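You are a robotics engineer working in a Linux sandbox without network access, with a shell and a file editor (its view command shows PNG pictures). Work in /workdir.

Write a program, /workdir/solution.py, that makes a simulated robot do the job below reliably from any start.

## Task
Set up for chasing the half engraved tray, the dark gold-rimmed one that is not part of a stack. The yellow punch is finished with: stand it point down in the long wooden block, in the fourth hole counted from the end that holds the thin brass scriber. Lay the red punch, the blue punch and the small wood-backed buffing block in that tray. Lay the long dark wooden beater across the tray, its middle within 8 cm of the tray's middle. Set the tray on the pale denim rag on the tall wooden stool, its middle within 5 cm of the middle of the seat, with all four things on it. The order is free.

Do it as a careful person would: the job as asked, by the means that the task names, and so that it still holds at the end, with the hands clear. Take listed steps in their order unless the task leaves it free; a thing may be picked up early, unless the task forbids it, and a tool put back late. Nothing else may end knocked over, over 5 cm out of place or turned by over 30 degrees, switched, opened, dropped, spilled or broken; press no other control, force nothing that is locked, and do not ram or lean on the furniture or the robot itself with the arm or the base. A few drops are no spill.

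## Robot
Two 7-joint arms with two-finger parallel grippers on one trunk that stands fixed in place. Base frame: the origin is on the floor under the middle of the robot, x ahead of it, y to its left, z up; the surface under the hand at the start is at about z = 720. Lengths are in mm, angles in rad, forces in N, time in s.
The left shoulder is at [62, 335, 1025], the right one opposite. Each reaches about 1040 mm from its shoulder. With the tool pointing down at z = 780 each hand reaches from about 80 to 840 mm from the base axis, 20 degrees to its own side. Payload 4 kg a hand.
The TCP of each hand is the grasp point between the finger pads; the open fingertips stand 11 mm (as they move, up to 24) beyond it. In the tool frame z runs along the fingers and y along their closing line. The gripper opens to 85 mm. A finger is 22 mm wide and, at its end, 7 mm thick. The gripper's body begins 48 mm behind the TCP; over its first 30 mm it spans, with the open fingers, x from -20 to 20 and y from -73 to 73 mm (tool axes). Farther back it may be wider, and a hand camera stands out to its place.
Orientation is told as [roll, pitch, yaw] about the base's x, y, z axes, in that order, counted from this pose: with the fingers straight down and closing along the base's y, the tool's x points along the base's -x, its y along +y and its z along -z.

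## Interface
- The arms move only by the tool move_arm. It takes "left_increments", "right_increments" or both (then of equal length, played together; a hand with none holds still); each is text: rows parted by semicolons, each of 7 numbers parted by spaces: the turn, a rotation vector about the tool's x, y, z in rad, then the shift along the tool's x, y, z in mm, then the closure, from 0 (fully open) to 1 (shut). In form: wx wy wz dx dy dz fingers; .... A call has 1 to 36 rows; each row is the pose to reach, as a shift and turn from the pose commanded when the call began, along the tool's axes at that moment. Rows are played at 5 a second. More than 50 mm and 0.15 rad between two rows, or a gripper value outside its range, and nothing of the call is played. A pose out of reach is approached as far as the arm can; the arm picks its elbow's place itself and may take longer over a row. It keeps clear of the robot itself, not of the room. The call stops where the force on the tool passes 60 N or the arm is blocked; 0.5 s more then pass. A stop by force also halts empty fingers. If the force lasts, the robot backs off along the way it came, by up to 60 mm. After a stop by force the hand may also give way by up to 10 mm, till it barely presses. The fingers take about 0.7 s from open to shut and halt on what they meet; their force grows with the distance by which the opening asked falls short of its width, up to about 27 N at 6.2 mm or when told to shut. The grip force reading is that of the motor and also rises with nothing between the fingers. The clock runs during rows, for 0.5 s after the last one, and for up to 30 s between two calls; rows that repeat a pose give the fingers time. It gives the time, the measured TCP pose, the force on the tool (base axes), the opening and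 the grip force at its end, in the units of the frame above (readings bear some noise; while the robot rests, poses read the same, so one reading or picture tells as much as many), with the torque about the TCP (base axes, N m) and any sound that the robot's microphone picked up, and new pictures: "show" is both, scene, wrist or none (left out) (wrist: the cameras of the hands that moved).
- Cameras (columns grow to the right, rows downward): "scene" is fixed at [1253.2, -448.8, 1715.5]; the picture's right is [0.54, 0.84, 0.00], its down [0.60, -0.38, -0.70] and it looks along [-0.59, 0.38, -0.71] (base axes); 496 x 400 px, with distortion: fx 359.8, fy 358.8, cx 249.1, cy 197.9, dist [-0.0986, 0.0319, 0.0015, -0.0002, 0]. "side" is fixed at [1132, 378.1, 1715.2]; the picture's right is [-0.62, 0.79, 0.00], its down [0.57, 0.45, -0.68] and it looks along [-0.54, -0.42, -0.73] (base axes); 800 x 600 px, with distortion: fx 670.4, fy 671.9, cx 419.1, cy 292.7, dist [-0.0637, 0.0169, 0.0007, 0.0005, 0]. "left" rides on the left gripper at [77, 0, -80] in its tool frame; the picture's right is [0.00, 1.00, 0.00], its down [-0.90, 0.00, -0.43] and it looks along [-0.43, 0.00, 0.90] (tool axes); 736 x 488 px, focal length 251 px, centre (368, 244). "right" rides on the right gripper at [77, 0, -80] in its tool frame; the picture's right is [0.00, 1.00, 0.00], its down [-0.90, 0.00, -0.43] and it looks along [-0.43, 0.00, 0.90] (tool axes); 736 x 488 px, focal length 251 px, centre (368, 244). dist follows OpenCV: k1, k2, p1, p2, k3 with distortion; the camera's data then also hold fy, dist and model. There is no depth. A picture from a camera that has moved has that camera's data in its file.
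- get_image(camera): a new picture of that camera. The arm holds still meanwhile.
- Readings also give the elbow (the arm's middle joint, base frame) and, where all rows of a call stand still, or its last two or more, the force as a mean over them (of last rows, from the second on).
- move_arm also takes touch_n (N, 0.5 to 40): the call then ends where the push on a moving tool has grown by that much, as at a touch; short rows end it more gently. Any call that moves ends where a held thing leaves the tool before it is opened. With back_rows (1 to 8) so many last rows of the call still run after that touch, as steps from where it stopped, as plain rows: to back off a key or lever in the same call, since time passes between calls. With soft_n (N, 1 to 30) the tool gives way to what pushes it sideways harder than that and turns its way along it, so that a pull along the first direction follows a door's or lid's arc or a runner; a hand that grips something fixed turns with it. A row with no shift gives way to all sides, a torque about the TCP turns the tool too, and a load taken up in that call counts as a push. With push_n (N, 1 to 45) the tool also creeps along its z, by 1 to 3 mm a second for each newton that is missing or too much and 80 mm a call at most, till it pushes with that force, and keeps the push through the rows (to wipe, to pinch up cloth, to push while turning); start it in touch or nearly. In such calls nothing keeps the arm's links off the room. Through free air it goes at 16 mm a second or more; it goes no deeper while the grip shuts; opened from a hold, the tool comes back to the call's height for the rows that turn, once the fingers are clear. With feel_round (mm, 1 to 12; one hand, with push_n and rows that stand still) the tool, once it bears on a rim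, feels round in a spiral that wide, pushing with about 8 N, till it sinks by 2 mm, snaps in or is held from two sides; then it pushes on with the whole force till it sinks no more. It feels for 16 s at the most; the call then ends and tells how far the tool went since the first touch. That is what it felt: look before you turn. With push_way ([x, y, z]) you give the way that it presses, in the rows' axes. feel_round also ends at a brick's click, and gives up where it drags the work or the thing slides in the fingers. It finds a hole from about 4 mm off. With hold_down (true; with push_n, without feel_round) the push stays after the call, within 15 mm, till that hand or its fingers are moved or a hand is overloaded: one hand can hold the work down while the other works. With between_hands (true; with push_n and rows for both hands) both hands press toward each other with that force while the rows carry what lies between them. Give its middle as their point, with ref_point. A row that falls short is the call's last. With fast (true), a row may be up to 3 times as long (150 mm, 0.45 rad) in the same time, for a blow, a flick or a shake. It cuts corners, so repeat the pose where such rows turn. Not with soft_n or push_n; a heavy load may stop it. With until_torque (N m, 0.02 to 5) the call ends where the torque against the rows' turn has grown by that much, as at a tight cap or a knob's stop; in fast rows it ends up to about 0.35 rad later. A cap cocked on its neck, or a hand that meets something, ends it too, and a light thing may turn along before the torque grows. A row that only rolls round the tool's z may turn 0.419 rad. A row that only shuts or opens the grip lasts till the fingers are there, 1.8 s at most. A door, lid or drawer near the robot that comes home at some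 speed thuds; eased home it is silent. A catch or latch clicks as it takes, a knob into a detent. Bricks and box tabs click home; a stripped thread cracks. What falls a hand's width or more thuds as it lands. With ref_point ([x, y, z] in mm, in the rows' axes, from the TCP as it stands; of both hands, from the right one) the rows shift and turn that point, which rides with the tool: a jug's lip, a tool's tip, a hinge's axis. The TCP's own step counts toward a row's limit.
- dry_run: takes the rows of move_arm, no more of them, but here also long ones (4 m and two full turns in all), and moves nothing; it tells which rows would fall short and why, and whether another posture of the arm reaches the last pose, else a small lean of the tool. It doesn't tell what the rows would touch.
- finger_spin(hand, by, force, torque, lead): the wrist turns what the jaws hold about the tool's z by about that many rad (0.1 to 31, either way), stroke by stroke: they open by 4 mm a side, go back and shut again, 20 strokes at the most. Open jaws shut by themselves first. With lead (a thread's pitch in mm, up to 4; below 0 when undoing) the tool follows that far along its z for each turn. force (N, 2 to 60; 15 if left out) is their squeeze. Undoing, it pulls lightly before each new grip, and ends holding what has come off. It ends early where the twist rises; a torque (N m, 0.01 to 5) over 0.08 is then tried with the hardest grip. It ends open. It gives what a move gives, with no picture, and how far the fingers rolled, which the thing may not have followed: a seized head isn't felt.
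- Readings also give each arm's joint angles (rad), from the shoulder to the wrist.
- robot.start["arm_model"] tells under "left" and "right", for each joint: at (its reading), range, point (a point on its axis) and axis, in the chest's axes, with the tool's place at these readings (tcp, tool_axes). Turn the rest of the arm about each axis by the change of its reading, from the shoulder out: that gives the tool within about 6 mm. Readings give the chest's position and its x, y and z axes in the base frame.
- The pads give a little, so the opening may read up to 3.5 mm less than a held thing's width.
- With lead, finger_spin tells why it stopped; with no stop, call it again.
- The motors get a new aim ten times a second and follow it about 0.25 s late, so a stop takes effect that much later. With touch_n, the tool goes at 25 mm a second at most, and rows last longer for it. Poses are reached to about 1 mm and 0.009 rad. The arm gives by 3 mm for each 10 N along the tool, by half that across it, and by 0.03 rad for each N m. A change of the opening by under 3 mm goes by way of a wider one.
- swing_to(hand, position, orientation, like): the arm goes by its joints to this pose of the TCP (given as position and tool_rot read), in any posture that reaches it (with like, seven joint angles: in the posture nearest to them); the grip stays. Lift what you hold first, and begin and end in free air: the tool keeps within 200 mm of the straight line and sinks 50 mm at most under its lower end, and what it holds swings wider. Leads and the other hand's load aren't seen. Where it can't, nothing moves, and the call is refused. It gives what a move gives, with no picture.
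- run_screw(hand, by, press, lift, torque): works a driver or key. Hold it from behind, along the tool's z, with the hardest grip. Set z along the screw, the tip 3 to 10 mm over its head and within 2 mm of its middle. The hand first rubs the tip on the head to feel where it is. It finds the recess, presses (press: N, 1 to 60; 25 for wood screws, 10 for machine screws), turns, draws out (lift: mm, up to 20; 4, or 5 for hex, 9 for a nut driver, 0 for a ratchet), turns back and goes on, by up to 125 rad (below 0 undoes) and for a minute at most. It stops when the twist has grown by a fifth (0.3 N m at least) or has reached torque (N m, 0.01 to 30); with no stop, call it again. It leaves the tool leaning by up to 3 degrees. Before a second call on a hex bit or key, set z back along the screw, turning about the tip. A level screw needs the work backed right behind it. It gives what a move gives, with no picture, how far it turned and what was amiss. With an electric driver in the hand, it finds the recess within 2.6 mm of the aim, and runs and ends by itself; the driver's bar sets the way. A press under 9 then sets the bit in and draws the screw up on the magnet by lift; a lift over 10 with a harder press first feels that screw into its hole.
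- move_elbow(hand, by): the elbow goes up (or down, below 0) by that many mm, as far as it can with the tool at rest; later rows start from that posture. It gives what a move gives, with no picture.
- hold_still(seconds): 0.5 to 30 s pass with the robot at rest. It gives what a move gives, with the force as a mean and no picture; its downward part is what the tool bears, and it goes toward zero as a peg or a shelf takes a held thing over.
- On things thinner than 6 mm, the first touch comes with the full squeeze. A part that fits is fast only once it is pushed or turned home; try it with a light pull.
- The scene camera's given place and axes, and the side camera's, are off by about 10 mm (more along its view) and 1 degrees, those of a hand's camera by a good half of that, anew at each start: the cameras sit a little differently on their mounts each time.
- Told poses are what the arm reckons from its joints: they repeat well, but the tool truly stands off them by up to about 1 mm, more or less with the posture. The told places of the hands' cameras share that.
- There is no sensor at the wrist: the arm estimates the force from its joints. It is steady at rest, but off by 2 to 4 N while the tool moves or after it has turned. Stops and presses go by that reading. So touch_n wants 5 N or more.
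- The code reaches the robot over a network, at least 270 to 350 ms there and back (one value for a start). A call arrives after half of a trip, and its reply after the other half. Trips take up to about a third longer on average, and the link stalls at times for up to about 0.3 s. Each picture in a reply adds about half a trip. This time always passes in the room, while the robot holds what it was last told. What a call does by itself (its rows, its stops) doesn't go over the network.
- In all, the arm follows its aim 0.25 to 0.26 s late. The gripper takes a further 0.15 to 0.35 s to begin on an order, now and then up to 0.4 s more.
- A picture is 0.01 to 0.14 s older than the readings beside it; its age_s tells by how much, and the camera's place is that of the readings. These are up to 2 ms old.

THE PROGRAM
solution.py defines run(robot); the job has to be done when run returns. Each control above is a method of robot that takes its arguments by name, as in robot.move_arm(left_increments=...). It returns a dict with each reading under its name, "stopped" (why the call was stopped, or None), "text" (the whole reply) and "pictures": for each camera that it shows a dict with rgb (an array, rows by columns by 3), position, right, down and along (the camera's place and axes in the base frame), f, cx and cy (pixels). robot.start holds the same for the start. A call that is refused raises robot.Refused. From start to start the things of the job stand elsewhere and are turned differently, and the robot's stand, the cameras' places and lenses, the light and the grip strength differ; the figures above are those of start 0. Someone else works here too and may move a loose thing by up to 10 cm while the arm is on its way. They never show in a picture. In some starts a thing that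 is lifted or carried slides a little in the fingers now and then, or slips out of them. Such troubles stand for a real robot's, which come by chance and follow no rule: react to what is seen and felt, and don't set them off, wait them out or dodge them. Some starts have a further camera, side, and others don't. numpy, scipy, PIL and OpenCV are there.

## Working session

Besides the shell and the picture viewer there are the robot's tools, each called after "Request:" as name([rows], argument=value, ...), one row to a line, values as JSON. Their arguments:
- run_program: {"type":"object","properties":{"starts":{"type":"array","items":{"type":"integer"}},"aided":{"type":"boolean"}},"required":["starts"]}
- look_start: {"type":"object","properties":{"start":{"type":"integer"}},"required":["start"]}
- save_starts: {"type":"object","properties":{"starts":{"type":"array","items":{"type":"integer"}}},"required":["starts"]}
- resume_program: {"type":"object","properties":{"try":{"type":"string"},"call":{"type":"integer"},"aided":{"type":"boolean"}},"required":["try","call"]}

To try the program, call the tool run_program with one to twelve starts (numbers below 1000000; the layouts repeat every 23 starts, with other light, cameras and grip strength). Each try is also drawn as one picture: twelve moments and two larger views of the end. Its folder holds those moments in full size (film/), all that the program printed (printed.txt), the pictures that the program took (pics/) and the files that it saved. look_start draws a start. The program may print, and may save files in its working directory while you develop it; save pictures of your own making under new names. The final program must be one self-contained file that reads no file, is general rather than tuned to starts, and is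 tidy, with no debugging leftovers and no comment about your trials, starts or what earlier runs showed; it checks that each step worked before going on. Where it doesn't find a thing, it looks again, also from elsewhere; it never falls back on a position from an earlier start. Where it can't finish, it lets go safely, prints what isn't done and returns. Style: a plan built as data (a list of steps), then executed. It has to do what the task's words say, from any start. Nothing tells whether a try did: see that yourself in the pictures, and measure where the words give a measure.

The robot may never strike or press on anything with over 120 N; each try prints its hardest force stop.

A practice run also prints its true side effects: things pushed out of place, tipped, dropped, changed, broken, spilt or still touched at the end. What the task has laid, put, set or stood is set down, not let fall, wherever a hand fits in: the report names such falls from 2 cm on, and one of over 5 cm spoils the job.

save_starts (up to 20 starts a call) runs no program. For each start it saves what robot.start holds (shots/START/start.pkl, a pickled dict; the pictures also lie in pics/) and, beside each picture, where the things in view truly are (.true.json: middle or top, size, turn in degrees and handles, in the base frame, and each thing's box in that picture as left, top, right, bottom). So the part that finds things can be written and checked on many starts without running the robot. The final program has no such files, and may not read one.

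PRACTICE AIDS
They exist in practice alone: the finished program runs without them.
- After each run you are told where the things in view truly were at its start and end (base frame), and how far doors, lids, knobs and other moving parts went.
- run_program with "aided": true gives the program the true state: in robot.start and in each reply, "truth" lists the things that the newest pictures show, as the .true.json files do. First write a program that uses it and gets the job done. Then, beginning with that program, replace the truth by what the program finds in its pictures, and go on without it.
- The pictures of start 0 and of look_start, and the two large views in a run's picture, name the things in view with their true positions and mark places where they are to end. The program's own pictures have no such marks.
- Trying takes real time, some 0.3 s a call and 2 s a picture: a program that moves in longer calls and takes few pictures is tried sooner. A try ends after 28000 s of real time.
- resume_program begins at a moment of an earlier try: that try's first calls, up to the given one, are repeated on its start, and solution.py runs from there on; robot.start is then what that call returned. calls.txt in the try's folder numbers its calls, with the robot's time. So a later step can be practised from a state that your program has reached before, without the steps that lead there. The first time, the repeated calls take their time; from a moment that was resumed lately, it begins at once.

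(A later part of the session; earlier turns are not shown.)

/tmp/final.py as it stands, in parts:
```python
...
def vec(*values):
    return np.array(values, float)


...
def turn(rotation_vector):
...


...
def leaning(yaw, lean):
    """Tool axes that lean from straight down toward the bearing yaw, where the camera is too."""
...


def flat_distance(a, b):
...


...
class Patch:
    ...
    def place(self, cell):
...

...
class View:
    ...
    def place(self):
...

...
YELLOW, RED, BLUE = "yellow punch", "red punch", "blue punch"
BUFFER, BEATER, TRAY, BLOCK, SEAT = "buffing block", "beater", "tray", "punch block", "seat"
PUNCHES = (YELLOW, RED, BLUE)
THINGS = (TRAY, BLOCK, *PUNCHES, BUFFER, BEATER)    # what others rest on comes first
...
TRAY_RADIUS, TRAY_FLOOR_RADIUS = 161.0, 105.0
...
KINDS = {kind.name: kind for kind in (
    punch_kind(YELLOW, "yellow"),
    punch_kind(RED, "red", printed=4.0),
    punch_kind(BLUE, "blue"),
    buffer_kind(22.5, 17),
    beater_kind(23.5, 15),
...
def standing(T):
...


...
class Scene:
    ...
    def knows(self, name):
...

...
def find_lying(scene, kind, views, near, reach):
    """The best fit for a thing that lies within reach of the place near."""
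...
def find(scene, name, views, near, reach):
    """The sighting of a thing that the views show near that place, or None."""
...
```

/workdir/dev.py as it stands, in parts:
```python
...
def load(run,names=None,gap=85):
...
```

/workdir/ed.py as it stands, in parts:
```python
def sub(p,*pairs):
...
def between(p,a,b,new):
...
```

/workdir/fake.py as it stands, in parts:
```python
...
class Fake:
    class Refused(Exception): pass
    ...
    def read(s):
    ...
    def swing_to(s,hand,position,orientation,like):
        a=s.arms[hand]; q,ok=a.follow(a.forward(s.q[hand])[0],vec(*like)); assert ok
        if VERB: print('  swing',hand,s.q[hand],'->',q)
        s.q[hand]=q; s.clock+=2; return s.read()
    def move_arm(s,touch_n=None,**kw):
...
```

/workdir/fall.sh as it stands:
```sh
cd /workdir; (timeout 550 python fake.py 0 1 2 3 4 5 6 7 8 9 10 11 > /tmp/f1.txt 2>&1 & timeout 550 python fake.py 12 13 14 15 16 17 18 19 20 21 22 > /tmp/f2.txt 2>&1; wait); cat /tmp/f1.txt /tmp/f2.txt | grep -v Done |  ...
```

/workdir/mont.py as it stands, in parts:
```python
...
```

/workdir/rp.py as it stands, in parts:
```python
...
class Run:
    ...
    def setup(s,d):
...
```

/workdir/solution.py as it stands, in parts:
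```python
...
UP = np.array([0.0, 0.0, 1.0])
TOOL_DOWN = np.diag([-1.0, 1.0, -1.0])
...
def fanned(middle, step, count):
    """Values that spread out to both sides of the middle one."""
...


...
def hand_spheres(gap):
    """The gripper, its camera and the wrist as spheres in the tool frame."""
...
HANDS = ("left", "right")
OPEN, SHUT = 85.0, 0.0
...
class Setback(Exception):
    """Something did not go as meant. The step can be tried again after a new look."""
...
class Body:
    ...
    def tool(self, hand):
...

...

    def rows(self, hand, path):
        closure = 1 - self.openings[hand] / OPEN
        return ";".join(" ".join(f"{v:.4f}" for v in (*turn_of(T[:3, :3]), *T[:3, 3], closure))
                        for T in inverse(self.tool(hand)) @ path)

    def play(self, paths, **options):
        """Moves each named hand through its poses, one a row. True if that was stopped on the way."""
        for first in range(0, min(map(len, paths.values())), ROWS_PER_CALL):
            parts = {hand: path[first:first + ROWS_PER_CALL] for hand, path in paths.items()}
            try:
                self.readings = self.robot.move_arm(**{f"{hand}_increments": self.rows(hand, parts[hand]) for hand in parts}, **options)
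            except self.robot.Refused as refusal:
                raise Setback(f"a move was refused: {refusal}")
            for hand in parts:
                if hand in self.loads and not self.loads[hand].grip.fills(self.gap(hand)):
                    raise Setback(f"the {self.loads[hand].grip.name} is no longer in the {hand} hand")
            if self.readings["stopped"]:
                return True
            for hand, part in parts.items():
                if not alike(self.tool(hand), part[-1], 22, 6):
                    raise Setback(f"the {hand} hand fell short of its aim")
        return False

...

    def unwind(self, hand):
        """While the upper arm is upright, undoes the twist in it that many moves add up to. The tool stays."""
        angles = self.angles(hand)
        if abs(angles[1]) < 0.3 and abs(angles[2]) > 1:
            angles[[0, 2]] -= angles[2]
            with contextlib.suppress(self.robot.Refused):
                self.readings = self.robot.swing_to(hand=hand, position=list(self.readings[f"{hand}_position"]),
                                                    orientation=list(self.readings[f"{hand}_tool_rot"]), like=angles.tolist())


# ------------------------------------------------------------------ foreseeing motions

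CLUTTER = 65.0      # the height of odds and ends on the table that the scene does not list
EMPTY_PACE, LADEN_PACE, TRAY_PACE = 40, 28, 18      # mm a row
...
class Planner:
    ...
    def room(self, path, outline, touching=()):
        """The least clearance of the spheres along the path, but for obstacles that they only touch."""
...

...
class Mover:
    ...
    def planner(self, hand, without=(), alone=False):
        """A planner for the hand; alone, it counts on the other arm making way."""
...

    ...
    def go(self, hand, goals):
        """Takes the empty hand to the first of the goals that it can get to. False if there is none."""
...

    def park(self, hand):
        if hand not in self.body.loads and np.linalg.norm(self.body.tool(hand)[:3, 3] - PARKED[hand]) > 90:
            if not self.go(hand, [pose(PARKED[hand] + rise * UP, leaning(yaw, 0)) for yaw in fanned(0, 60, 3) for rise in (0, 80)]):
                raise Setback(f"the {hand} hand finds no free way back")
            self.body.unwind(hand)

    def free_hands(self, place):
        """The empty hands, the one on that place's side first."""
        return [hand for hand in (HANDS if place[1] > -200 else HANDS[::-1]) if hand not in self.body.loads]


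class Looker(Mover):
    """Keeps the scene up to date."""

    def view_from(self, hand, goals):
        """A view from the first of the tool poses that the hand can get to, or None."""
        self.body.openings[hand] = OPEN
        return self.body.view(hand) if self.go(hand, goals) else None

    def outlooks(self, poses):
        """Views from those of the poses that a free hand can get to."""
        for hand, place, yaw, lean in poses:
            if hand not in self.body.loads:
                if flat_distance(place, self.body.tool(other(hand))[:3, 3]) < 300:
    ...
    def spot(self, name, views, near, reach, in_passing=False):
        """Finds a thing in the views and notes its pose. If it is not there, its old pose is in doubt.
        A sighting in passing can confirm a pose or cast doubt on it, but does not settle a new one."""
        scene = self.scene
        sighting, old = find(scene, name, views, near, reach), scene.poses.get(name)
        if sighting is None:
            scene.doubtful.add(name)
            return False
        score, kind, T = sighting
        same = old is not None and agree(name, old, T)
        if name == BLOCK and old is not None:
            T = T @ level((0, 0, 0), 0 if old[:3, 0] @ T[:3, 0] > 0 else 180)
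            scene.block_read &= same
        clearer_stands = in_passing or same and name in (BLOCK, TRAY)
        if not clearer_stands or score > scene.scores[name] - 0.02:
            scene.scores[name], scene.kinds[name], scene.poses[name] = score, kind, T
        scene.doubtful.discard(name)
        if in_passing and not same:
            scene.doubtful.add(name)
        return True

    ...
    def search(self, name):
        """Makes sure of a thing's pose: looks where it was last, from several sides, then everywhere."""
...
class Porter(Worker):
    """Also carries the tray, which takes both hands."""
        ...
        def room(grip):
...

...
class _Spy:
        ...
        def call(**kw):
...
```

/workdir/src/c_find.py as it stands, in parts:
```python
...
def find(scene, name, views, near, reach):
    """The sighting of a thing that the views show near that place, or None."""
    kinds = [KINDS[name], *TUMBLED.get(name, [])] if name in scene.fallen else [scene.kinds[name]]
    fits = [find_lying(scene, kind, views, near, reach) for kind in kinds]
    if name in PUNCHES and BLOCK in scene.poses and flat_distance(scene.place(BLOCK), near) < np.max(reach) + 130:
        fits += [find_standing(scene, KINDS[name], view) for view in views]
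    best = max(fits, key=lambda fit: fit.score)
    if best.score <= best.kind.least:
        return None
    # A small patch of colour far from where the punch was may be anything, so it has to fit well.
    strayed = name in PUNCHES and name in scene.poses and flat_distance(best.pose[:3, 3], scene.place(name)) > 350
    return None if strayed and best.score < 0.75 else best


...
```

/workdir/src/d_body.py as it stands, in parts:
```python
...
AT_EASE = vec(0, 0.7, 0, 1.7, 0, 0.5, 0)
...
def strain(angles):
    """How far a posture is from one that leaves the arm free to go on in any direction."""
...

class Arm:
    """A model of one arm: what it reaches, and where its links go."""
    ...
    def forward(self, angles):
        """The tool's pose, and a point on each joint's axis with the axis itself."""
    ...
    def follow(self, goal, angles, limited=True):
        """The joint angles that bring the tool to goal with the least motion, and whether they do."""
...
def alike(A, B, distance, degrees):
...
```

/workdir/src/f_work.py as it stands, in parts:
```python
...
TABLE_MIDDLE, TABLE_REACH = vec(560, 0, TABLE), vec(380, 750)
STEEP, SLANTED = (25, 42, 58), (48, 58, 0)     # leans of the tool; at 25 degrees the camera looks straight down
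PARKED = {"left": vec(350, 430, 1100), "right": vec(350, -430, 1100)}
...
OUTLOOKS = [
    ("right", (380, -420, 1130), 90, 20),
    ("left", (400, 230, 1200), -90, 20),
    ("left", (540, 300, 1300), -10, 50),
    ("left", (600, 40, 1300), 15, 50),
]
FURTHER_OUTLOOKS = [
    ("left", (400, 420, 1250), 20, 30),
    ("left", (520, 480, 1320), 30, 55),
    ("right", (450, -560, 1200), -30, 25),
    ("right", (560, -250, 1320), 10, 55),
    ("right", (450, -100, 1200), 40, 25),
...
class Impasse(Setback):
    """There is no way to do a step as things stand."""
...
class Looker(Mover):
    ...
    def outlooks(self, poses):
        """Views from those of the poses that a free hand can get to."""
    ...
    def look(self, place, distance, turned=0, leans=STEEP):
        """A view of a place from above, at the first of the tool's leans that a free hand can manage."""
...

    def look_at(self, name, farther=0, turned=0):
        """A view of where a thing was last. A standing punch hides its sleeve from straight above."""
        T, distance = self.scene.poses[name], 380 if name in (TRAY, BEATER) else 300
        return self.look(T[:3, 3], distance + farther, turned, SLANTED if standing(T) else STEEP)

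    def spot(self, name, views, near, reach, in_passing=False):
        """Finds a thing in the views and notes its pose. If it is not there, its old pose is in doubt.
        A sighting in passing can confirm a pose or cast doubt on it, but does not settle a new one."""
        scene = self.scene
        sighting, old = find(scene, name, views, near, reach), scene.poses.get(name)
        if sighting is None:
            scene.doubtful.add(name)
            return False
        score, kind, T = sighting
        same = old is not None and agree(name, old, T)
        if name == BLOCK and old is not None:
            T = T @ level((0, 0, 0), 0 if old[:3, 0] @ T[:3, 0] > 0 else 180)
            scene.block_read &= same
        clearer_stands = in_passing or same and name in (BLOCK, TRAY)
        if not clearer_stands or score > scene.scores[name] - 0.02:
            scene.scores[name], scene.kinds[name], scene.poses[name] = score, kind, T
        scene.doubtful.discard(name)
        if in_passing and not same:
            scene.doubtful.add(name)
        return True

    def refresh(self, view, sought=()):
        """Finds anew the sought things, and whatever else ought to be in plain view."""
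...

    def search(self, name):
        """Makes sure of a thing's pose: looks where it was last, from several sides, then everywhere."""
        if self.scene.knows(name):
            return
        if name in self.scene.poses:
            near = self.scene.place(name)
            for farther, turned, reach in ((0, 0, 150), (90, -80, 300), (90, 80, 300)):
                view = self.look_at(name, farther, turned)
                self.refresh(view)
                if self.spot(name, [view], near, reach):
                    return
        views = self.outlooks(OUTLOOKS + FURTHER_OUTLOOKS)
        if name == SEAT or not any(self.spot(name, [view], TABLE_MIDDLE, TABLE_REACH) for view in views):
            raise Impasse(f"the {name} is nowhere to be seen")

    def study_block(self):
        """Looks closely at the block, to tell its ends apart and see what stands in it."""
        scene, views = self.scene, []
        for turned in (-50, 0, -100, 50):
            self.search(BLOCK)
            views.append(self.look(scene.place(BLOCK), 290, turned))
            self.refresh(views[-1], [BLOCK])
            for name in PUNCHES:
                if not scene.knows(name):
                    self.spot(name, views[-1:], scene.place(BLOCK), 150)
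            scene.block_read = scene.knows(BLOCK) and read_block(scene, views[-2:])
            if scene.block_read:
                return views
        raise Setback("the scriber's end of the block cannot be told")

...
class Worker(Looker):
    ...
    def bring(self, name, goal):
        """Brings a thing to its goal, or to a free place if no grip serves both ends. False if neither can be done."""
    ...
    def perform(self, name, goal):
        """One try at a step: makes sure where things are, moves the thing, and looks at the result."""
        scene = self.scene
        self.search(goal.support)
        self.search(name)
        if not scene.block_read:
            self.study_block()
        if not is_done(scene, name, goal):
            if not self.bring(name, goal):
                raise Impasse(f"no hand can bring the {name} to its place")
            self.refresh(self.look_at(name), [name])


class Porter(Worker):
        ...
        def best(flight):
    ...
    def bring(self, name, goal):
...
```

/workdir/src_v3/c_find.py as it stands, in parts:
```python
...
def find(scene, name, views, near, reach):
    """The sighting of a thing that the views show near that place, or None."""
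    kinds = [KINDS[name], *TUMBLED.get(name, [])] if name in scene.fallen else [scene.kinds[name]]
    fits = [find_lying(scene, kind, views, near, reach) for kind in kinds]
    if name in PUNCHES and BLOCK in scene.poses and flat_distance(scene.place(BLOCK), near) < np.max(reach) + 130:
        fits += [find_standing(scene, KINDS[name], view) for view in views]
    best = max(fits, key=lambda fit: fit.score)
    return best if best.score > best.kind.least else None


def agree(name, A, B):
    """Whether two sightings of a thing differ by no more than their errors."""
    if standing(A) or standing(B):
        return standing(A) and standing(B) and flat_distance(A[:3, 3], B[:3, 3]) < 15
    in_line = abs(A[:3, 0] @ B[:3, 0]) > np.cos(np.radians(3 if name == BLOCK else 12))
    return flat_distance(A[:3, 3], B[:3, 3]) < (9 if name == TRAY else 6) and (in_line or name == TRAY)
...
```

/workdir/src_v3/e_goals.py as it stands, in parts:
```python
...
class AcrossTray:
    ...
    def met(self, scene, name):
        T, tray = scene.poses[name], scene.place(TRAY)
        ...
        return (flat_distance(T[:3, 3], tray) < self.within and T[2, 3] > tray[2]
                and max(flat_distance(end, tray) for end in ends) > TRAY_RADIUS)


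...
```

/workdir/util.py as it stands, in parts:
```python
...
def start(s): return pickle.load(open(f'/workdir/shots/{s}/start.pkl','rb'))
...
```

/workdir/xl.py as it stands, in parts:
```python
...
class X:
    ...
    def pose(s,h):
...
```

```bash
cd /workdir; cp -r src src_v4; cat ed.py; cat xl.py | head -30; cat ex.py | head -30; cat > t30.py <<'EOF'
import glob
exec(''.join(open(f).read() for f in sorted(glob.glob('/workdir/src/[a-f]_*.py'))))
from util import start
np.set_printoptions(precision=2,suppress=True,linewidth=170)
for hand,qs in (('right',[(1.36,-0.38,1.26,1.73,-2.79,-1.54,3.00),(0.64,-0.06,0.94,1.73,0.04,1.45,0.30)]),('left',[])):
    a=Arm(start(16),hand)
    easy,ok=a.follow(pose(PARKED[hand],leaning(0,0)),AT_EASE); print(hand,easy,ok,strain(easy),a.limits.T)
    for q in qs:
        for s in np.linspace(q,easy,9):
            T,p,_=a.forward(s); print(s,T[:3,3].round(),T[:3,2],p[3].round())
EOF
python t30.py
```

```text
def sub(p,*pairs):
    s=open(p).read()
    for a,b in pairs:
        assert s.count(a)==1,(p,a,s.count(a)); s=s.replace(a,b)
    open(p,'w').write(s)
def between(p,a,b,new):
    s=open(p).read(); i=s.index(a); j=s.index(b,i); open(p,'w').write(s[:i]+new+s[j:])
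A,B,C,D,E,F=['src/'+n for n in 'a_geo.py b_view.py c_find.py d_body.py e_goals.py f_work.py'.split()]
import numpy as np, cv2, pickle
from scipy.spatial.transform import Rotation as Rot
np.set_printoptions(precision=2,suppress=True,linewidth=160)
R0=np.diag([-1.,1.,-1.])
def V(*a): return np.array(a,float)
def unit(v): return np.asarray(v,float)/np.linalg.norm(v)
def rv(v): return Rot.from_rotvec(v).as_matrix()
def logr(R): return Rot.from_matrix(R).as_rotvec()
def tool(az,tilt,cam_top=True):
    """tool leaning by tilt (deg) so that it points toward azimuth az (deg)"""
    a,t=np.radians(az),np.radians(tilt)
    h=V(np.cos(a),np.sin(a),0); z=h*np.sin(t)-V(0,0,1)*np.cos(t); x=h*np.cos(t)+V(0,0,1)*np.sin(t)
    if not cam_top: x=-x
    return np.column_stack([x,np.cross(z,x),z])
def clo(gap): return float(np.clip(1-gap/85.,0,1))
class X:
    def __init__(s,robot):
        s.r=robot; s.last=robot.start; s.grip={'left':0.,'right':0.}
        s.cmd={h:s.pose(h) for h in s.grip}
        s.st0=robot.start if 'arm_model' in robot.start else None
    def pose(s,h):
        return np.array(s.last[h+'_position'],float), Rot.from_euler('xyz',s.last[h+'_tool_rot']).as_matrix()@R0
    def rep(s,h,tag=''):
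        l=s.last; p,R=s.pose(h); cp,cR=s.cmd[h]
        print(f"{tag:10s} t={l['clock']:.1f} {h[0]} p={p} dp={p-cp} dr={logr(R@cR.T)*1000} F={l[h+'_wrist_force']} T={l[h+'_torque']} gap={l[h+'_finger_gap']} gf={l[h+'_finger_force']} q={np.array(l[h+'_joint angles'])} el={l[h+'_elbow']} stop={l['stopped']}")
    def go(s,tg,step=40,rstep=0.13,grip=None,hold=0,tag='',**kw):
        """tg: {hand:[(p,R),...]}"""
        n=len(next(iter(tg.values()))); paths={h:[] for h in tg}; cur={h:s.cmd[h] for h in tg}
        for i in range(n):
            k=1
def run(robot):
    x=X(robot); h='right'; x.grip[h]=1.0; x.rep=lambda *a:None
    def t(tag):
        y=x.truth(robot.get_image(camera=h)).get('yellow'); p,R=x.pose(h)
        print(tag,y and (y['centre'],y['tilt']),p,x.last[h+'_wrist_force'],x.last[h+'_finger_gap']); return y['tilt'] if y else 0
    t('held')
    trial(x,h,t)
right [-0.31 -0.01  0.03  1.7   0.    1.46  0.34] True 0.1409142303516466 [[-2.93 -2.12 -2.93  0.2  -2.93 -1.96 -2.93]
 [ 2.93  2.12  2.93  2.48  2.93  1.96  2.93]]
[ 1.36 -0.38  1.26  1.73 -2.79 -1.54  3.  ] [ 347. -428. 1099.] [-0.01  0.01 -1.  ] [  38. -479. 1418.]
[ 1.15 -0.33  1.11  1.73 -2.44 -1.17  2.67] [ 456. -530. 1164.] [ 0.42 -0.33 -0.85] [  14. -455. 1424.]
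[ 0.94 -0.29  0.95  1.72 -2.09 -0.79  2.33] [ 535. -578. 1290.] [ 0.72 -0.51 -0.47] [  -1. -428. 1430.]
[ 0.73 -0.24  0.8   1.72 -1.74 -0.42  2.  ] [ 585. -543. 1407.] [ 0.9  -0.43 -0.12] [  -7. -400. 1434.]
[ 0.53 -0.2   0.64  1.71 -1.39 -0.04  1.67] [ 614. -451. 1449.] [ 0.99 -0.15  0.02] [  -5. -375. 1438.]
[ 0.32 -0.15  0.49  1.71 -1.05  0.33  1.33] [ 619. -360. 1393.] [ 0.98  0.13 -0.15] [   5. -355. 1441.]
[ 0.11 -0.11  0.34  1.71 -0.7   0.71  1.  ] [ 580. -324. 1274.] [ 0.82  0.26 -0.51] [  19. -340. 1443.]
[-0.1  -0.06  0.18  1.7  -0.35  1.08  0.67] [ 487. -356. 1156.] [ 0.48  0.19 -0.86] [  36. -333. 1445.]
[-0.31 -0.01  0.03  1.7   0.    1.46  0.34] [ 350. -430. 1100.] [ 0.  0. -1.] [  53. -333. 1445.]
[ 0.64 -0.06  0.94  1.73  0.04  1.45  0.3 ] [ 349. -429. 1097.] [-0.    0.01 -1.  ] [  49. -348. 1445.]
[ 0.52 -0.05  0.83  1.73  0.04  1.45  0.3 ] [ 349. -430. 1099.] [ 0.  0. -1.] [  48. -345. 1445.]
[ 0.4  -0.05  0.71  1.72  0.03  1.45  0.31] [ 349. -430. 1100.] [ 0.  0. -1.] [  48. -343. 1445.]
[ 0.28 -0.04  0.6   1.72  0.03  1.45  0.31] [ 349. -430. 1101.] [ 0.01 -0.   -1.  ] [  48. -340. 1445.]
[ 0.17 -0.04  0.48  1.71  0.02  1.45  0.32] [ 349. -430. 1101.] [ 0.01 -0.   -1.  ] [  49. -338. 1445.]
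[ 0.05 -0.03  0.37  1.71  0.02  1.45  0.32] [ 349. -430. 1101.] [ 0.   -0.01 -1.  ] [  49. -336. 1445.]
[-0.07 -0.03  0.26  1.71  0.01  1.45  0.33] [ 350. -430. 1101.] [ 0.   -0.01 -1.  ] [  51. -335. 1445.]
[-0.19 -0.02  0.14  1.7   0.01  1.46  0.33] [ 350. -430. 1100.] [ 0. -0. -1.] [  52. -334. 1445.]
[-0.31 -0.01  0.03  1.7   0.    1.46  0.34] [ 350. -430. 1100.] [ 0.  0. -1.] [  53. -333. 1445.]
left [-0.31 -0.01  0.03  1.7   0.    1.46  0.34] True 0.14108014012657666 [[-2.93 -2.12 -2.93  0.2  -2.93 -1.96 -2.93]
 [ 2.93  2.12  2.93  2.48  2.93  1.96  2.93]]
```

```bash
cd /workdir; python - <<'EOF'
from ed import *
between(D,'    def unwind(self, hand):','\n\n# ------------------------------------------------------------------ foreseeing','''    def swing(self, hand, angles):
        """Turns the arm's joints to these angles."""
        T = self.arms[hand].forward(angles)[0]
        orientation = Rotation.from_matrix(T[:3, :3] @ TOOL_DOWN).as_euler("xyz").tolist()
        self.call(self.robot.swing_to, hand=hand, position=T[:3, 3].tolist(), orientation=orientation, like=angles.tolist())
        if self.readings["stopped"]:
            raise Setback(f"the {hand} hand was stopped on its way: {self.readings['stopped']}")
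''')
sub(D,('''            try:
                self.readings = self.robot.move_arm(**{f"{hand}_increments": self.rows(hand, parts[hand]) for hand in parts}, **options)
            except self.robot.Refused as refusal:
                raise Setback(f"a move was refused: {refusal}")
''','''            rows = {f"{hand}_increments": self.rows(hand, part) for hand, part in parts.items()}
            self.call(self.robot.move_arm, **rows, **options)
'''),('''    def rows(self, hand, path):''','''    def call(self, control, **arguments):
        try:
            self.readings = control(**arguments)
        except self.robot.Refused as refusal:
            raise Setback(f"a move was refused: {refusal}")

    def rows(self, hand, path):'''))
between(F,'    def park(self, hand):','    def free_hands','''    def park(self, hand):
        """Takes an empty hand out of the way."""
        if hand in self.body.loads:
            return
        if np.linalg.norm(self.body.tool(hand)[:3, 3] - PARKED[hand]) > 90:
            goals = [pose(PARKED[hand] + rise * UP, leaning(yaw, 0)) for yaw in fanned(0, 60, 3) for rise in (0, 80)]
            if not self.go(hand, goals):
                raise Setback(f"the {hand} hand finds no free way back")
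        with contextlib.suppress(Setback):
            self.unwind(hand)

    def unwind(self, hand):
        """Undoes the twist that many moves add up to in a parked arm, if there is room for that."""
        arm, angles = self.body.arms[hand], self.body.angles(hand)
        if strain(angles) > 1:
            postures = np.linspace(angles, arm.follow(pose(PARKED[hand], leaning(0, 0)), AT_EASE)[0], 19)
            path = np.array([arm.forward(posture)[0] for posture in postures])
            if self.planner(hand).room(path, hand_spheres(OPEN)) > 25:
                stride = 6 if np.ptp(path[:, :3, 3], axis=0).max() > 100 else 18
                for posture in postures[stride::stride]:
                    self.body.swing(hand, posture)

''')
sub(F,('''        scene = self.scene
        self.search(goal.support)
        self.search(name)
''','''        scene = self.scene
        for hand in HANDS:
            if strain(self.body.angles(hand)) > 3:
                self.park(hand)
        self.search(goal.support)
        self.search(name)
'''))
EOF
cat src/[a-f]_*.py > solution.py; cat >> solution.py <<'EOF'

def run(robot):
    import pickle
    np.set_printoptions(precision=2,suppress=True,linewidth=170)
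    st=dict(pickle.load(open('/workdir/shots/16/start.pkl','rb'))) if False else None
    print([k for k in robot.start])
    w=Porter(robot)
    sw=w.body.swing
    def swing(h,q):
        try: sw(h,q)
        except Setback as e: print(e); raise
        print(q,w.body.angles(h),w.body.tool(h)[:3,3],w.body.readings['clock'],w.body.readings['text'][-300:])
    w.body.swing=swing
    print(w.body.angles('right'),robot.start['clock'])
    w.park('right')
EOF
sed -n 60,72p runs/025_start16/calls.txt | cut -c1-100
```

```text
60 178.4 s get_image
61 180.4 s move_arm
62 182.5 s move_arm
63 187.8 s move_arm
64 190.2 s move_arm
65 191.8 s move_arm
66 194.8 s move_arm
67 200.2 s move_arm
68 206.1 s move_arm
69 208.2 s move_arm
70 208.5 s get_image
71 213.9 s move_arm
72 214.2 s get_image
```

Request:
resume_program(try="025_start16", call=67, aided=true)

```text
start 16: the program ran to its end; ended at 212 s after 3 calls; force stops 0; side effects: none; picture: runs/026_start16/film.png
truly, at the start (base frame, mm): yellow dot punch middle [502.0, -50.0, 737.0], turned -90.0 degrees; third hole from the left in the punch block top [530.0, 270.0, 728.0], turned -90.0 degrees; red scale punch middle [342.0, 170.0, 726.0], turned 0.0 degrees; half engraved tray middle [530.0, -50.0, 741.0], turned -90.0 degrees; blue ring punch middle [530.0, 310.0, 776.0], turned -90.0 degrees; felt buffing block middle [333.0, 307.0, 737.0], turned 132.0 degrees; wooden beater middle [525.0, -429.0, 735.0], turned -173.0 degrees; seat of the work stool top [945.0, 182.0, 1076.0], turned -90.0 degrees
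truly, at the end (base frame, mm): yellow dot punch middle [528.0, 268.0, 776.0], turned 68.0 degrees; third hole from the left in the punch block top [530.0, 270.0, 728.0], turned -90.0 degrees; red scale punch middle [342.0, 170.0, 726.0], turned 0.0 degrees; half engraved tray middle [530.0, -50.0, 741.0], turned -90.0 degrees; blue ring punch middle [521.0, -137.0, 737.0], turned -95.0 degrees; felt buffing block middle [333.0, 307.0, 737.0], turned 132.0 degrees; wooden beater middle [525.0, -429.0, 735.0], turned -173.0 degrees; seat of the work stool top [945.0, 182.0, 1076.0], turned -90.0 degrees; brass scriber middle [530.0, 161.0, 786.0], turned -90.0 degrees; white line punch middle [527.0, 190.0, 776.0], turned -90.0 degrees; punch block middle [530.0, 250.0, 741.0], turned -90.0 degrees; plain tray middle [667.0, 583.0, 930.0], turned 36.0 degrees; plain tray middle [672.0, 587.0, 952.0], turned 36.0 degrees; plain tray middle [670.0, 585.0, 941.0], turned -90.0 degrees; plain tray middle [667.0, 580.0, 918.0], turned 72.0 degrees; plain tray middle [666.0, 581.0, 907.0], turned 144.0 degrees
['stopped', 'text', 'clock', 'left_position', 'left_tool_rot', 'left_wrist_force', 'left_torque', 'left_finger_gap', 'left_finger_force', 'left_joint angles', 'left_elbow', 'right_position', 'right_tool_rot', 'right_wrist_force', 'right_torque', 'right_finger_gap', 'right_finger_force', 'right_joint angles', 'right_elbow', "right joints allow a turn about the tool's z of", 'chest position', 'chest axes', 'truth', 'pictures', 'arm_model']
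[ 1.36 -0.38  1.26  1.73 -2.79 -1.54  3.  ] 200.2
[ 0.8  -0.26  0.85  1.72 -1.86 -0.54  2.12] [ 0.81 -0.26  0.85  1.71 -1.87 -0.55  2.13] [ 569.9 -564.  1375.7] 204.2 , -2.4, -2.4]
right_torque: [-0.13, -0.6, 0.12]
right_finger_gap: 36.7
right_finger_force: 0.1
right_joint angles: [0.808, -0.26, 0.85, 1.712, -1.874, -0.55, 2.131]
right_elbow: [-6.0, -410.0, 1433.0]
chest position: [0.1, -0.0, 1024.7]
chest axes: [[1.0, 0.0, 0.0], [0.0, 1.0, 0.0], [0.0, 0.0, 1.0]]
[ 0.25 -0.14  0.44  1.71 -0.93  0.46  1.23] [ 0.27 -0.14  0.46  1.71 -0.93  0.46  1.23] [ 611.  -339.3 1358.3] 208.1 .6, -1.2, 0.8]
right_torque: [0.1, -0.07, 0.14]
right_finger_gap: 36.7
right_finger_force: 0.0
right_joint angles: [0.271, -0.138, 0.457, 1.712, -0.93, 0.456, 1.229]
right_elbow: [8.0, -350.9, 1442.0]
chest position: [0.1, -0.0, 1024.7]
chest axes: [[1.0, 0.0, 0.0], [0.0, 1.0, 0.0], [0.0, 0.0, 1.0]]
[-0.31 -0.01  0.03  1.7   0.    1.46  0.34] [-0.02 -0.02  0.31  1.71  0.01  1.46  0.33] [ 350.1 -430.1 1100.1] 211.9 9, -2.7, 0.4]
right_torque: [0.51, 0.02, 0.0]
right_finger_gap: 36.7
right_finger_force: 0.0
right_joint angles: [-0.021, -0.021, 0.309, 1.705, 0.009, 1.457, 0.332]
right_elbow: [52.8, -336.0, 1446.1]
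chest position: [0.1, -0.0, 1024.7]
chest axes: [[1.0, 0.0, 0.0], [0.0, 1.0, 0.0], [0.0, 0.0, 1.0]]
```

```bash
cd /workdir; cat > t31.py <<'EOF'
from rp import *
R=Run('025_start101'); out=[]
for d in R.spots:
    if d['name']==RED and d['near'][1]>500:
        sc,vs=R.setup(d); f=find_lying(sc,KINDS[RED],vs,d['near'],d['reach'])
        out.append('%.2f'%f.score)
print(out)
EOF
timeout 500 python t31.py
```

```text
['0.23', '0.18', '0.18', '0.18', '0.18', '0.23', '0.23', '0.36', '0.24', '0.24', '0.14', '0.14', '0.13', '0.13', '0.21', '0.18', '0.18', '0.14', '0.14', '0.14', '0.14', '0.20', '0.17', '0.17', '0.19', '0.19', '0.24', '0.24', '0.68', '0.17', '0.19', '0.19', '0.16', '0.16', '0.12', '0.12', '0.25', '0.20', '0.20', '0.24', '0.24', '0.23', '0.23', '0.23', '0.23', '0.22', '0.22', '0.21', '0.21', '0.24', '0.21', '0.21', '0.16', '0.16', '0.18', '0.18', '0.64']
```

```bash
cd /workdir; python - <<'EOF'
from ed import *
sub(C,('''    if best.score <= best.kind.least:
        return None
    # A small patch of colour far from where the punch was may be anything, so it has to fit well.
    strayed = name in PUNCHES and name in scene.poses and flat_distance(best.pose[:3, 3], scene.place(name)) > 350
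    return None if strayed and best.score < 0.75 else best
''','''    return best if best.score > best.kind.least else None


def credible(scene, name, sighting):
    """A small patch of colour far from where a punch was may be anything, so that has to fit well."""
    strayed = name in PUNCHES and name in scene.poses and flat_distance(sighting.pose[:3, 3], scene.place(name)) > 350
    return not strayed or sighting.score > 0.7
'''))
between(F,'    def look_at(self','    def spot(self','''    def look_at(self, name, T, farther=0, turned=0):
        """A view of a thing that should be at the pose T. A standing punch hides its sleeve from straight above."""
        distance = 380 if name in (TRAY, BEATER) else 300
        return self.look(T[:3, 3], distance + farther, turned, SLANTED if standing(T) else STEEP)

''')
sub(F,('''        if sighting is None:
            scene.doubtful''','''        if sighting is None or not credible(scene, name, sighting):
            scene.doubtful'''),
('self.refresh(self.look_at(name), [name])','self.refresh(self.look_at(name, scene.poses[name]), [name])'),
('''            if not self.bring(name, goal):
                raise Impasse''','''            if not self.bring(name, goal):
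                scene.fallen.discard(name)      # if it fell into its place, it may stay there
                raise Impasse'''))
between(F,'    def search(self','    def study_block','''    def search(self, name):
        """Makes sure of a thing's pose: looks where it was last, from several sides, then everywhere."""
        scene = self.scene
        if scene.knows(name):
            return
        if name in scene.poses:
            last = scene.poses[name]
            for farther, turned, reach in ((0, 0, 150), (90, -80, 300), (90, 80, 300)):
                view = self.look_at(name, last, farther, turned)
                self.refresh(view)
                if self.spot(name, [view], last[:3, 3], reach):
                    return
        for view in self.outlooks(OUTLOOKS + FURTHER_OUTLOOKS) if name in THINGS else []:
            if glimpse := find(scene, name, [view], TABLE_MIDDLE, TABLE_REACH):
                with contextlib.suppress(Setback):
                    if self.spot(name, [self.look_at(name, glimpse.pose)], glimpse.pose[:3, 3], 100):
                        return
        raise Impasse(f"the {name} is nowhere to be seen")

''')
sub(E,('and max(flat_distance(end, tray) for end in ends) > TRAY_RADIUS)','and min(flat_distance(end, tray) for end in ends) > TRAY_RADIUS - 4)'))
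EOF
sh fall.sh
```

```text
1 0 t=286 cpu=16 blue r 37/l64 >169 yell r -0/l18 >20 red  l 0/l0 >-11 buff l 85/l0 >-11 beat r 177/l0 >169 [3s d=0 side110/sk10/sw12/in side-90/sk-30/sw12/out]
1 1 t=281 cpu=17 blue r 11/l64 >-0 yell r 0/l18 >20 red  l 0/l0 >-0 buff l -124/l0 >-0 beat r -12/l0 >-0 [3s d=-10 side110/sk10/sw24/in side-94/sk-30/sw6/out]
1 Traceback (most recent call last):
1   File "/workdir/fake.py", line 73, in <module>
1     for n in a: go(n,verb=len(a)==1)
1                 ~~^^^^^^^^^^^^^^^^^^
1   File "/workdir/fake.py", line 69, in go
1     g=dict(globals(),Porter=W); import types; types.FunctionType(run.__code__,g)(r)
1                                               ~~~~~~~~~~~~~~~~~~~~~~~~~~~~~~~~~~^^^
1   File "<string>", line 1919, in run
1   File "<string>", line 1909, in execute
1   File "<string>", line 1893, in attempt
1   File "<string>", line 1733, in perform
1   File "<string>", line 1399, in look_at
1   File "<string>", line 1386, in look
1   File "<string>", line 1344, in park
1   File "<string>", line 1334, in go
1   File "<string>", line 1325, in travel
1   File "<string>", line 913, in play
1   File "<string>", line 899, in call
1   File "/workdir/fake.py", line 27, in move_arm
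1     D=pose(r[3:6],turn(r[:3])); assert alike(prev,D,50,8.59),(prev,D); prev=D
1                                        ~~~~~^^^^^^^^^^^^^^^^
1 AssertionError: (array([[1., 0., 0., 0.],
1        [0., 1., 0., 0.],
1        [0., 0., 1., 0.],
1        [0., 0., 0., 1.]]), array([[ 1.  ,  0.06, -0.08,  4.3 ],
1        [-0.06,  1.  ,  0.03, 52.86],
1        [ 0.08, -0.02,  1.  , -1.63],
1        [ 0.  ,  0.  ,  0.  ,  1.  ]]))
1 12 t=283 cpu=16 blue r 37/l64 >169 yell r -0/l18 >20 red  l 0/l0 >-11 buff l -146/l0 >-11 beat r -42/l0 >-11 [3s d=0 side110/sk10/sw12/in side-90/sk-30/sw12/out]
1 13 t=314 cpu=24 blue r 44/l72 >-0 yell r -0/l18 >35 red  l -0/l0 >0 buff l 124/l0 >0 beat r -154/l0 >0 [3s d=0 side118/sk-10/sw18/out side-94/sk-20/sw12/out]
1 14 t=281 cpu=16 blue r 37/l64 >169 yell r -0/l18 >20 red  l 0/l0 >-11 buff l -125/l0 >-11 beat r -2/l0 >-11 [3s d=0 side110/sk10/sw12/in side-90/sk-30/sw12/out]
1 15 t=294 cpu=18 blue r 42/l64 >-6 yell r -0/l18 >20 red  l -0/l0 >-6 buff l -121/l15 >174 beat r -67/l0 >-6 [2s d=0 side118/sk-10/sw12/out side-90/sk-30/sw6/out]
1 16 t=294 cpu=29 blue r 39/l64 >175 yell r -0/l18 >35 LIMIT red  l 0/l0 >-5 buff l 132/l0 >-5 beat r -173/l0 >-5 [3s d=0 side110/sk10/sw12/in side-94/sk-30/sw12/out]
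1 17 t=286 cpu=18 blue r 11/l64 >-0 yell r -0/l18 >20 red  l -0/l0 >0 buff l -43/l0 >-0 beat r 29/l0 >-0 [3s d=-10 side110/sk10/sw24/in side-94/sk-30/sw6/out]
1 18 t=284 cpu=17 blue r 11/l64 >-0 yell r -0/l18 >20 red  l -0/l0 >0 buff l 59/l0 >0 beat r 161/l0 >0 [3s d=-10 side110/sk10/sw24/in side-94/sk-30/sw6/out]
1 19 t=281 cpu=16 blue r 37/l64 >169 yell r -0/l18 >20 red  l -0/l0 >-11 buff l -140/l0 >-11 beat r -11/l0 >-11 [3s d=0 side110/sk10/sw12/in side-90/sk-30/sw12/out]
1 20 t=312 cpu=27 blue r 44/l72 >-0 yell r -0/l18 >35 red  l 180/l15 >0 buff l -164/l0 >-0 beat r -158/l0 >0 [2s d=0 side118/sk-10/sw18/out side-94/sk-20/sw12/out]
1 21 t=281 cpu=16 blue r 37/l64 >169 yell r -0/l18 >20 red  l 0/l0 >-11 buff l 8/l0 >-11 beat r 164/l0 >169 [3s d=0 side110/sk10/sw12/in side-90/sk-30/sw12/out]
1 22 t=291 cpu=28 blue r 39/l64 >175 yell r -0/l18 >35 LIMIT red  l 0/l0 >-5 buff l 59/l0 >-5 beat r -154/l0 >-5 [3s d=0 side110/sk10/sw12/in side-94/sk-30/sw12/out]
```

```bash
cd /workdir; python - <<'EOF'
from ed import *
sub('fake.py',("D=pose(r[3:6],turn(r[:3])); assert alike(prev,D,50,8.59),(prev,D); prev=D","D=pose(r[3:6],turn(r[:3]))\n                    if not alike(prev,D,50,8.59): LOG.append('REFUSED'); raise s.Refused('long row')\n                    prev=D"),
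("q,ok=a.follow(a.forward(s.q[hand])[0],vec(*like)); assert ok","q=vec(*like); LOG.append('sw')"))
EOF
python fake.py 2 2>&1 | cut -c1-260
```

```text
  take blue r az40/l64 [480. 260. 776.] [ 1.07  1.06 -0.07  1.83 -0.5  -0.91  0.2 ] t=34 cpu=1.9
  put  [ 461.64 -188.11  737.5 ] >-12 [ -0.  -90.   -3.5] [ 0.4   0.73 -0.27  2.32  2.    0.55  0.39] t=56 cpu=2.9
  take yell r az-0/l18 [ 452. -100.  737.] [0.69 0.68 0.01 2.14 1.19 0.2  1.3 ] t=90 cpu=4.1
  put  [480. 220. 776.] >20 [-65.27 313.27  35.  ] [ 1.    1.28 -0.45  1.74 -0.83 -1.49  0.4 ] t=118 cpu=5.4
Setback: a move was refused: long row.
  swing right [ 1.36 -0.37  1.27  1.73 -2.79 -1.53  3.02] -> [ 0.8  -0.25  0.86  1.72 -1.86 -0.54  2.12]
  swing right [ 0.8  -0.25  0.86  1.72 -1.86 -0.54  2.12] -> [ 0.25 -0.13  0.44  1.71 -0.93  0.46  1.23]
  swing right [ 0.25 -0.13  0.44  1.71 -0.93  0.46  1.23] -> [-0.31 -0.01  0.03  1.7   0.    1.46  0.34]
  take red  l az-0/l0 [292.  120.  726.5] [ 0.31  0.73 -0.59  2.29  1.09  0.43 -1.81] t=152 cpu=7.5
  put  [ 470.21 -146.99  737.5 ] >-12 [  0.  -48.   -3.5] [ 0.54  1.2  -0.81  1.07  0.82  1.17 -1.1 ] t=163 cpu=8.3
  take buff l az123/l15 [277. 204. 737.] [ 0.56  0.67 -0.1   2.26  0.33  0.49  0.04] t=183 cpu=9.1
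  put  [494.68 -29.51 748.  ] >168 [ 0. 72.  7.] [ 0.61  1.08 -0.05  1.04 -0.07  1.26 -0.4 ] t=194 cpu=9.9
  take beat r az6/l0 [ 563. -476.  735.] [-0.28  0.87  0.01  1.57 -0.01  0.7   0.4 ] t=213 cpu=10.8
  put  [ 480. -100.  777.] >-12 [ 0.  0. 36.] [ 0.55  0.72  0.08  1.73 -0.08  0.69 -0.63] t=224 cpu=11.3
  take [2s d=0 side118/sk-10/sw12/out side-94/sk-30/sw0/out] [ 480. -100.  741.] [-0.33  1.23 -0.69  2.33  0.53 -0.57  2.37] t=246 cpu=13.9
  take [2s d=0 side118/sk-10/sw12/out side-94/sk-30/sw0/out] [ 480. -100.  741.] [-0.29  1.13  0.24  2.38 -1.95  1.35  2.22] t=256 cpu=13.9
Done.
2 t=293 calls=98 cpu=14 blue r az40/l64 >-12 yell r az-0/l18 >20 LIMIT LIMIT REFUSED sw sw sw red  l az-0/l0 >-12 buff l az123/l15 >168 beat r az6/l0 >-12 [2s d=0 side118/sk-10/sw12/out side-94/sk-30/sw0/out]
```

```bash
cd /workdir; awk 'length>120{print FILENAME":"FNR": "$0}' src/[a-f]_*.py | cut -c5-
```

```text
b_view.py:30:     "yellow": lambda rg, gb, light: ramp(gb, 0.35, 0.9) * ramp(rg, 0.7, 0.45) * ramp(light + gb.clip(0.9, 1.7), 0.1, 0.4),
c_find.py:267:     return (sum(values * seen for values, seen in samples) / np.maximum(sum(seen for _, seen in samples), 1)).astype(np.float32)
c_find.py:280:     return cv2.filter2D(look_map(views, "gold", patch.at_height(z)), -1, ring / ring.sum(), borderType=cv2.BORDER_CONSTANT)
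c_find.py:443:                 return max(np.corrcoef(own[seen], grey[seen])[0, 1] if seen.mean() > 0.5 else 0 for grey, seen in samples)
d_body.py:80:         both = [self.follow(T, np.clip(np.radians(wrapped(np.degrees(guess))), *self.limits.T)) for guess in (angles, flipped)]
d_body.py:174:         self.call(self.robot.swing_to, hand=hand, position=T[:3, 3].tolist(), orientation=orientation, like=angles.tolist())
d_body.py:198:     poses[:, :3, :3] = (Rotation.from_rotvec(done * yaw * UP) * Rotation.from_rotvec(done * tilt)).as_matrix() @ start[:3, :3]
d_body.py:211:     return [sweep(A, B[:3, 3], pace, turn_of(turn(-yaw * UP) @ whole), way) for way in (yaw, yaw - np.copysign(2 * np.pi, yaw))]
d_body.py:220:         yield np.concatenate([sweep(A, vec(*A[:2, 3] + aside, top), pace), across, sweep(across[-1], path[-1, :3, 3], pace)])
d_body.py:285:                 free = (path for path in detours(A, base, pace) if self.arm.spans(path[3:]).all() and self.airy(A, path, outline, room))
e_goals.py:49:     return [top_grip(kind, 0, lean, 2 * kind.half[2] - 25, along, 18) for along in (0, 15, -15) for lean in (0, 20, 45, 52, 58)]
e_goals.py:69:     """The ways for a hand to hold its side of the tray, best first: across from the other hand, and with little swivel."""
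e_goals.py:74:         found += [Pinch(grip, about("z", roll) @ np.radians([0, -sign * swivel, 0]), abs(side - 90) + 1.2 * swivel + 0.25 * abs(skew))
e_goals.py:112:         spots.sort(key=lambda xy: np.hypot(2 * xy[0], xy[1] - self.aside) + 100 * (abs(xy[1]) < KINDS[BEATER].half[1] + half[1]))
e_goals.py:114:         return scene.resting(scene.kinds[name], np.array([(x, y, ahead + yaw) for x, y, _ in places for yaw in (0, 180)]))
e_goals.py:171:         return scene.resting(scene.kinds[name], np.array([(x, y, yaw) for x, y, _ in places for yaw in (-45, 135, -20, 160, -70, 110)]))
f_work.py:92:         clear = (goal for goal in goals if planner.arm.spans(goal) and planner.room(goal[None], hand_spheres(OPEN)) > 25)
f_work.py:259:             return (near < 0).any() if standing(T) else ((near < 4) & (distance(centres + UP) - radii > near + 0.6)).any()
f_work.py:260:         return [name for name in ("table", TRAY, BLOCK, SEAT) if name != kind.name and name in obstacles and bears(obstacles[name])]
f_work.py:267:         return planner.room(way_out(shifted(grasp, 4 * UP))[:6], hand_spheres(grip.opening), self.supports(grip.kind, T))
f_work.py:304:                     angles = laden.trace(np.concatenate([way_out(grasp)[::-1], straight(grasp, lifted, 25)]), route.angles)
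f_work.py:312:         if body.tool(hand)[2, 3] < goal[2, 3] + 12 or not body.line(hand, shifted(goal, 8 * UP), 5, touch_n=max(force, GUARD_N)):
f_work.py:322:         body.play({hand: np.concatenate([straight(grasp, entry(grasp), 10), *(straight(entry(grasp), T, 25) for T in rise)])})
f_work.py:337:         return any(abs(body.gap(hand) - width) < min(6, 0.7 * width) for width in (grip.width, *np.multiply(grip.kind.half, 2)))
f_work.py:381:             below = [aim for aim in aims if any(alike(start, shifted(aim @ grip.tool, height * UP), 9, 5) for height in ABOVE)]
f_work.py:383:                 choices = list(itertools.islice(self.bringings(self.planner(hand), grip, start, body.angles(hand), some), 2))
f_work.py:401:         """Lowers the load until it rests. False if that was not with the tool at the pose grasp, or up to sag above it."""
f_work.py:442:         self.body.play({hand: np.array([shifted(tool, UP), *straight(shifted(tool, UP), leant, 2), leant, shifted(leant, -corner)])})
f_work.py:503:         outline = np.vstack([carry_spheres(inverse(start) @ scene.poses[name], scene.kinds[name].body) for name in laden])
f_work.py:535:             ways = ((pinch, way) for pinch, way in ways if laden.arm.spans(way).all() and laden.room(way, hand_spheres(22), ["table", SEAT]) > 5)
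f_work.py:547:         flights = [(aim, flight) for aim in goal.aims(self.scene, TRAY) if (flight := self.flight(start, aim)) is not None]
f_work.py:572:         if any(self.planner(hand, laden, alone=True).trace(path, body.angles(hand)) is None for hand, path in paths.items()):
f_work.py:578:             if not self.set_down("left", shifted(body.tool("left"), (aim[2, 3] - flight[-1, 2, 3]) * UP), FIRM_N, TRAY_LIFT):
f_work.py:683:     left_over = [f"Not done: the {name} was not seen to {goal.words}." for name, goal in PLAN if not is_done(worker.scene, name, goal)]
```

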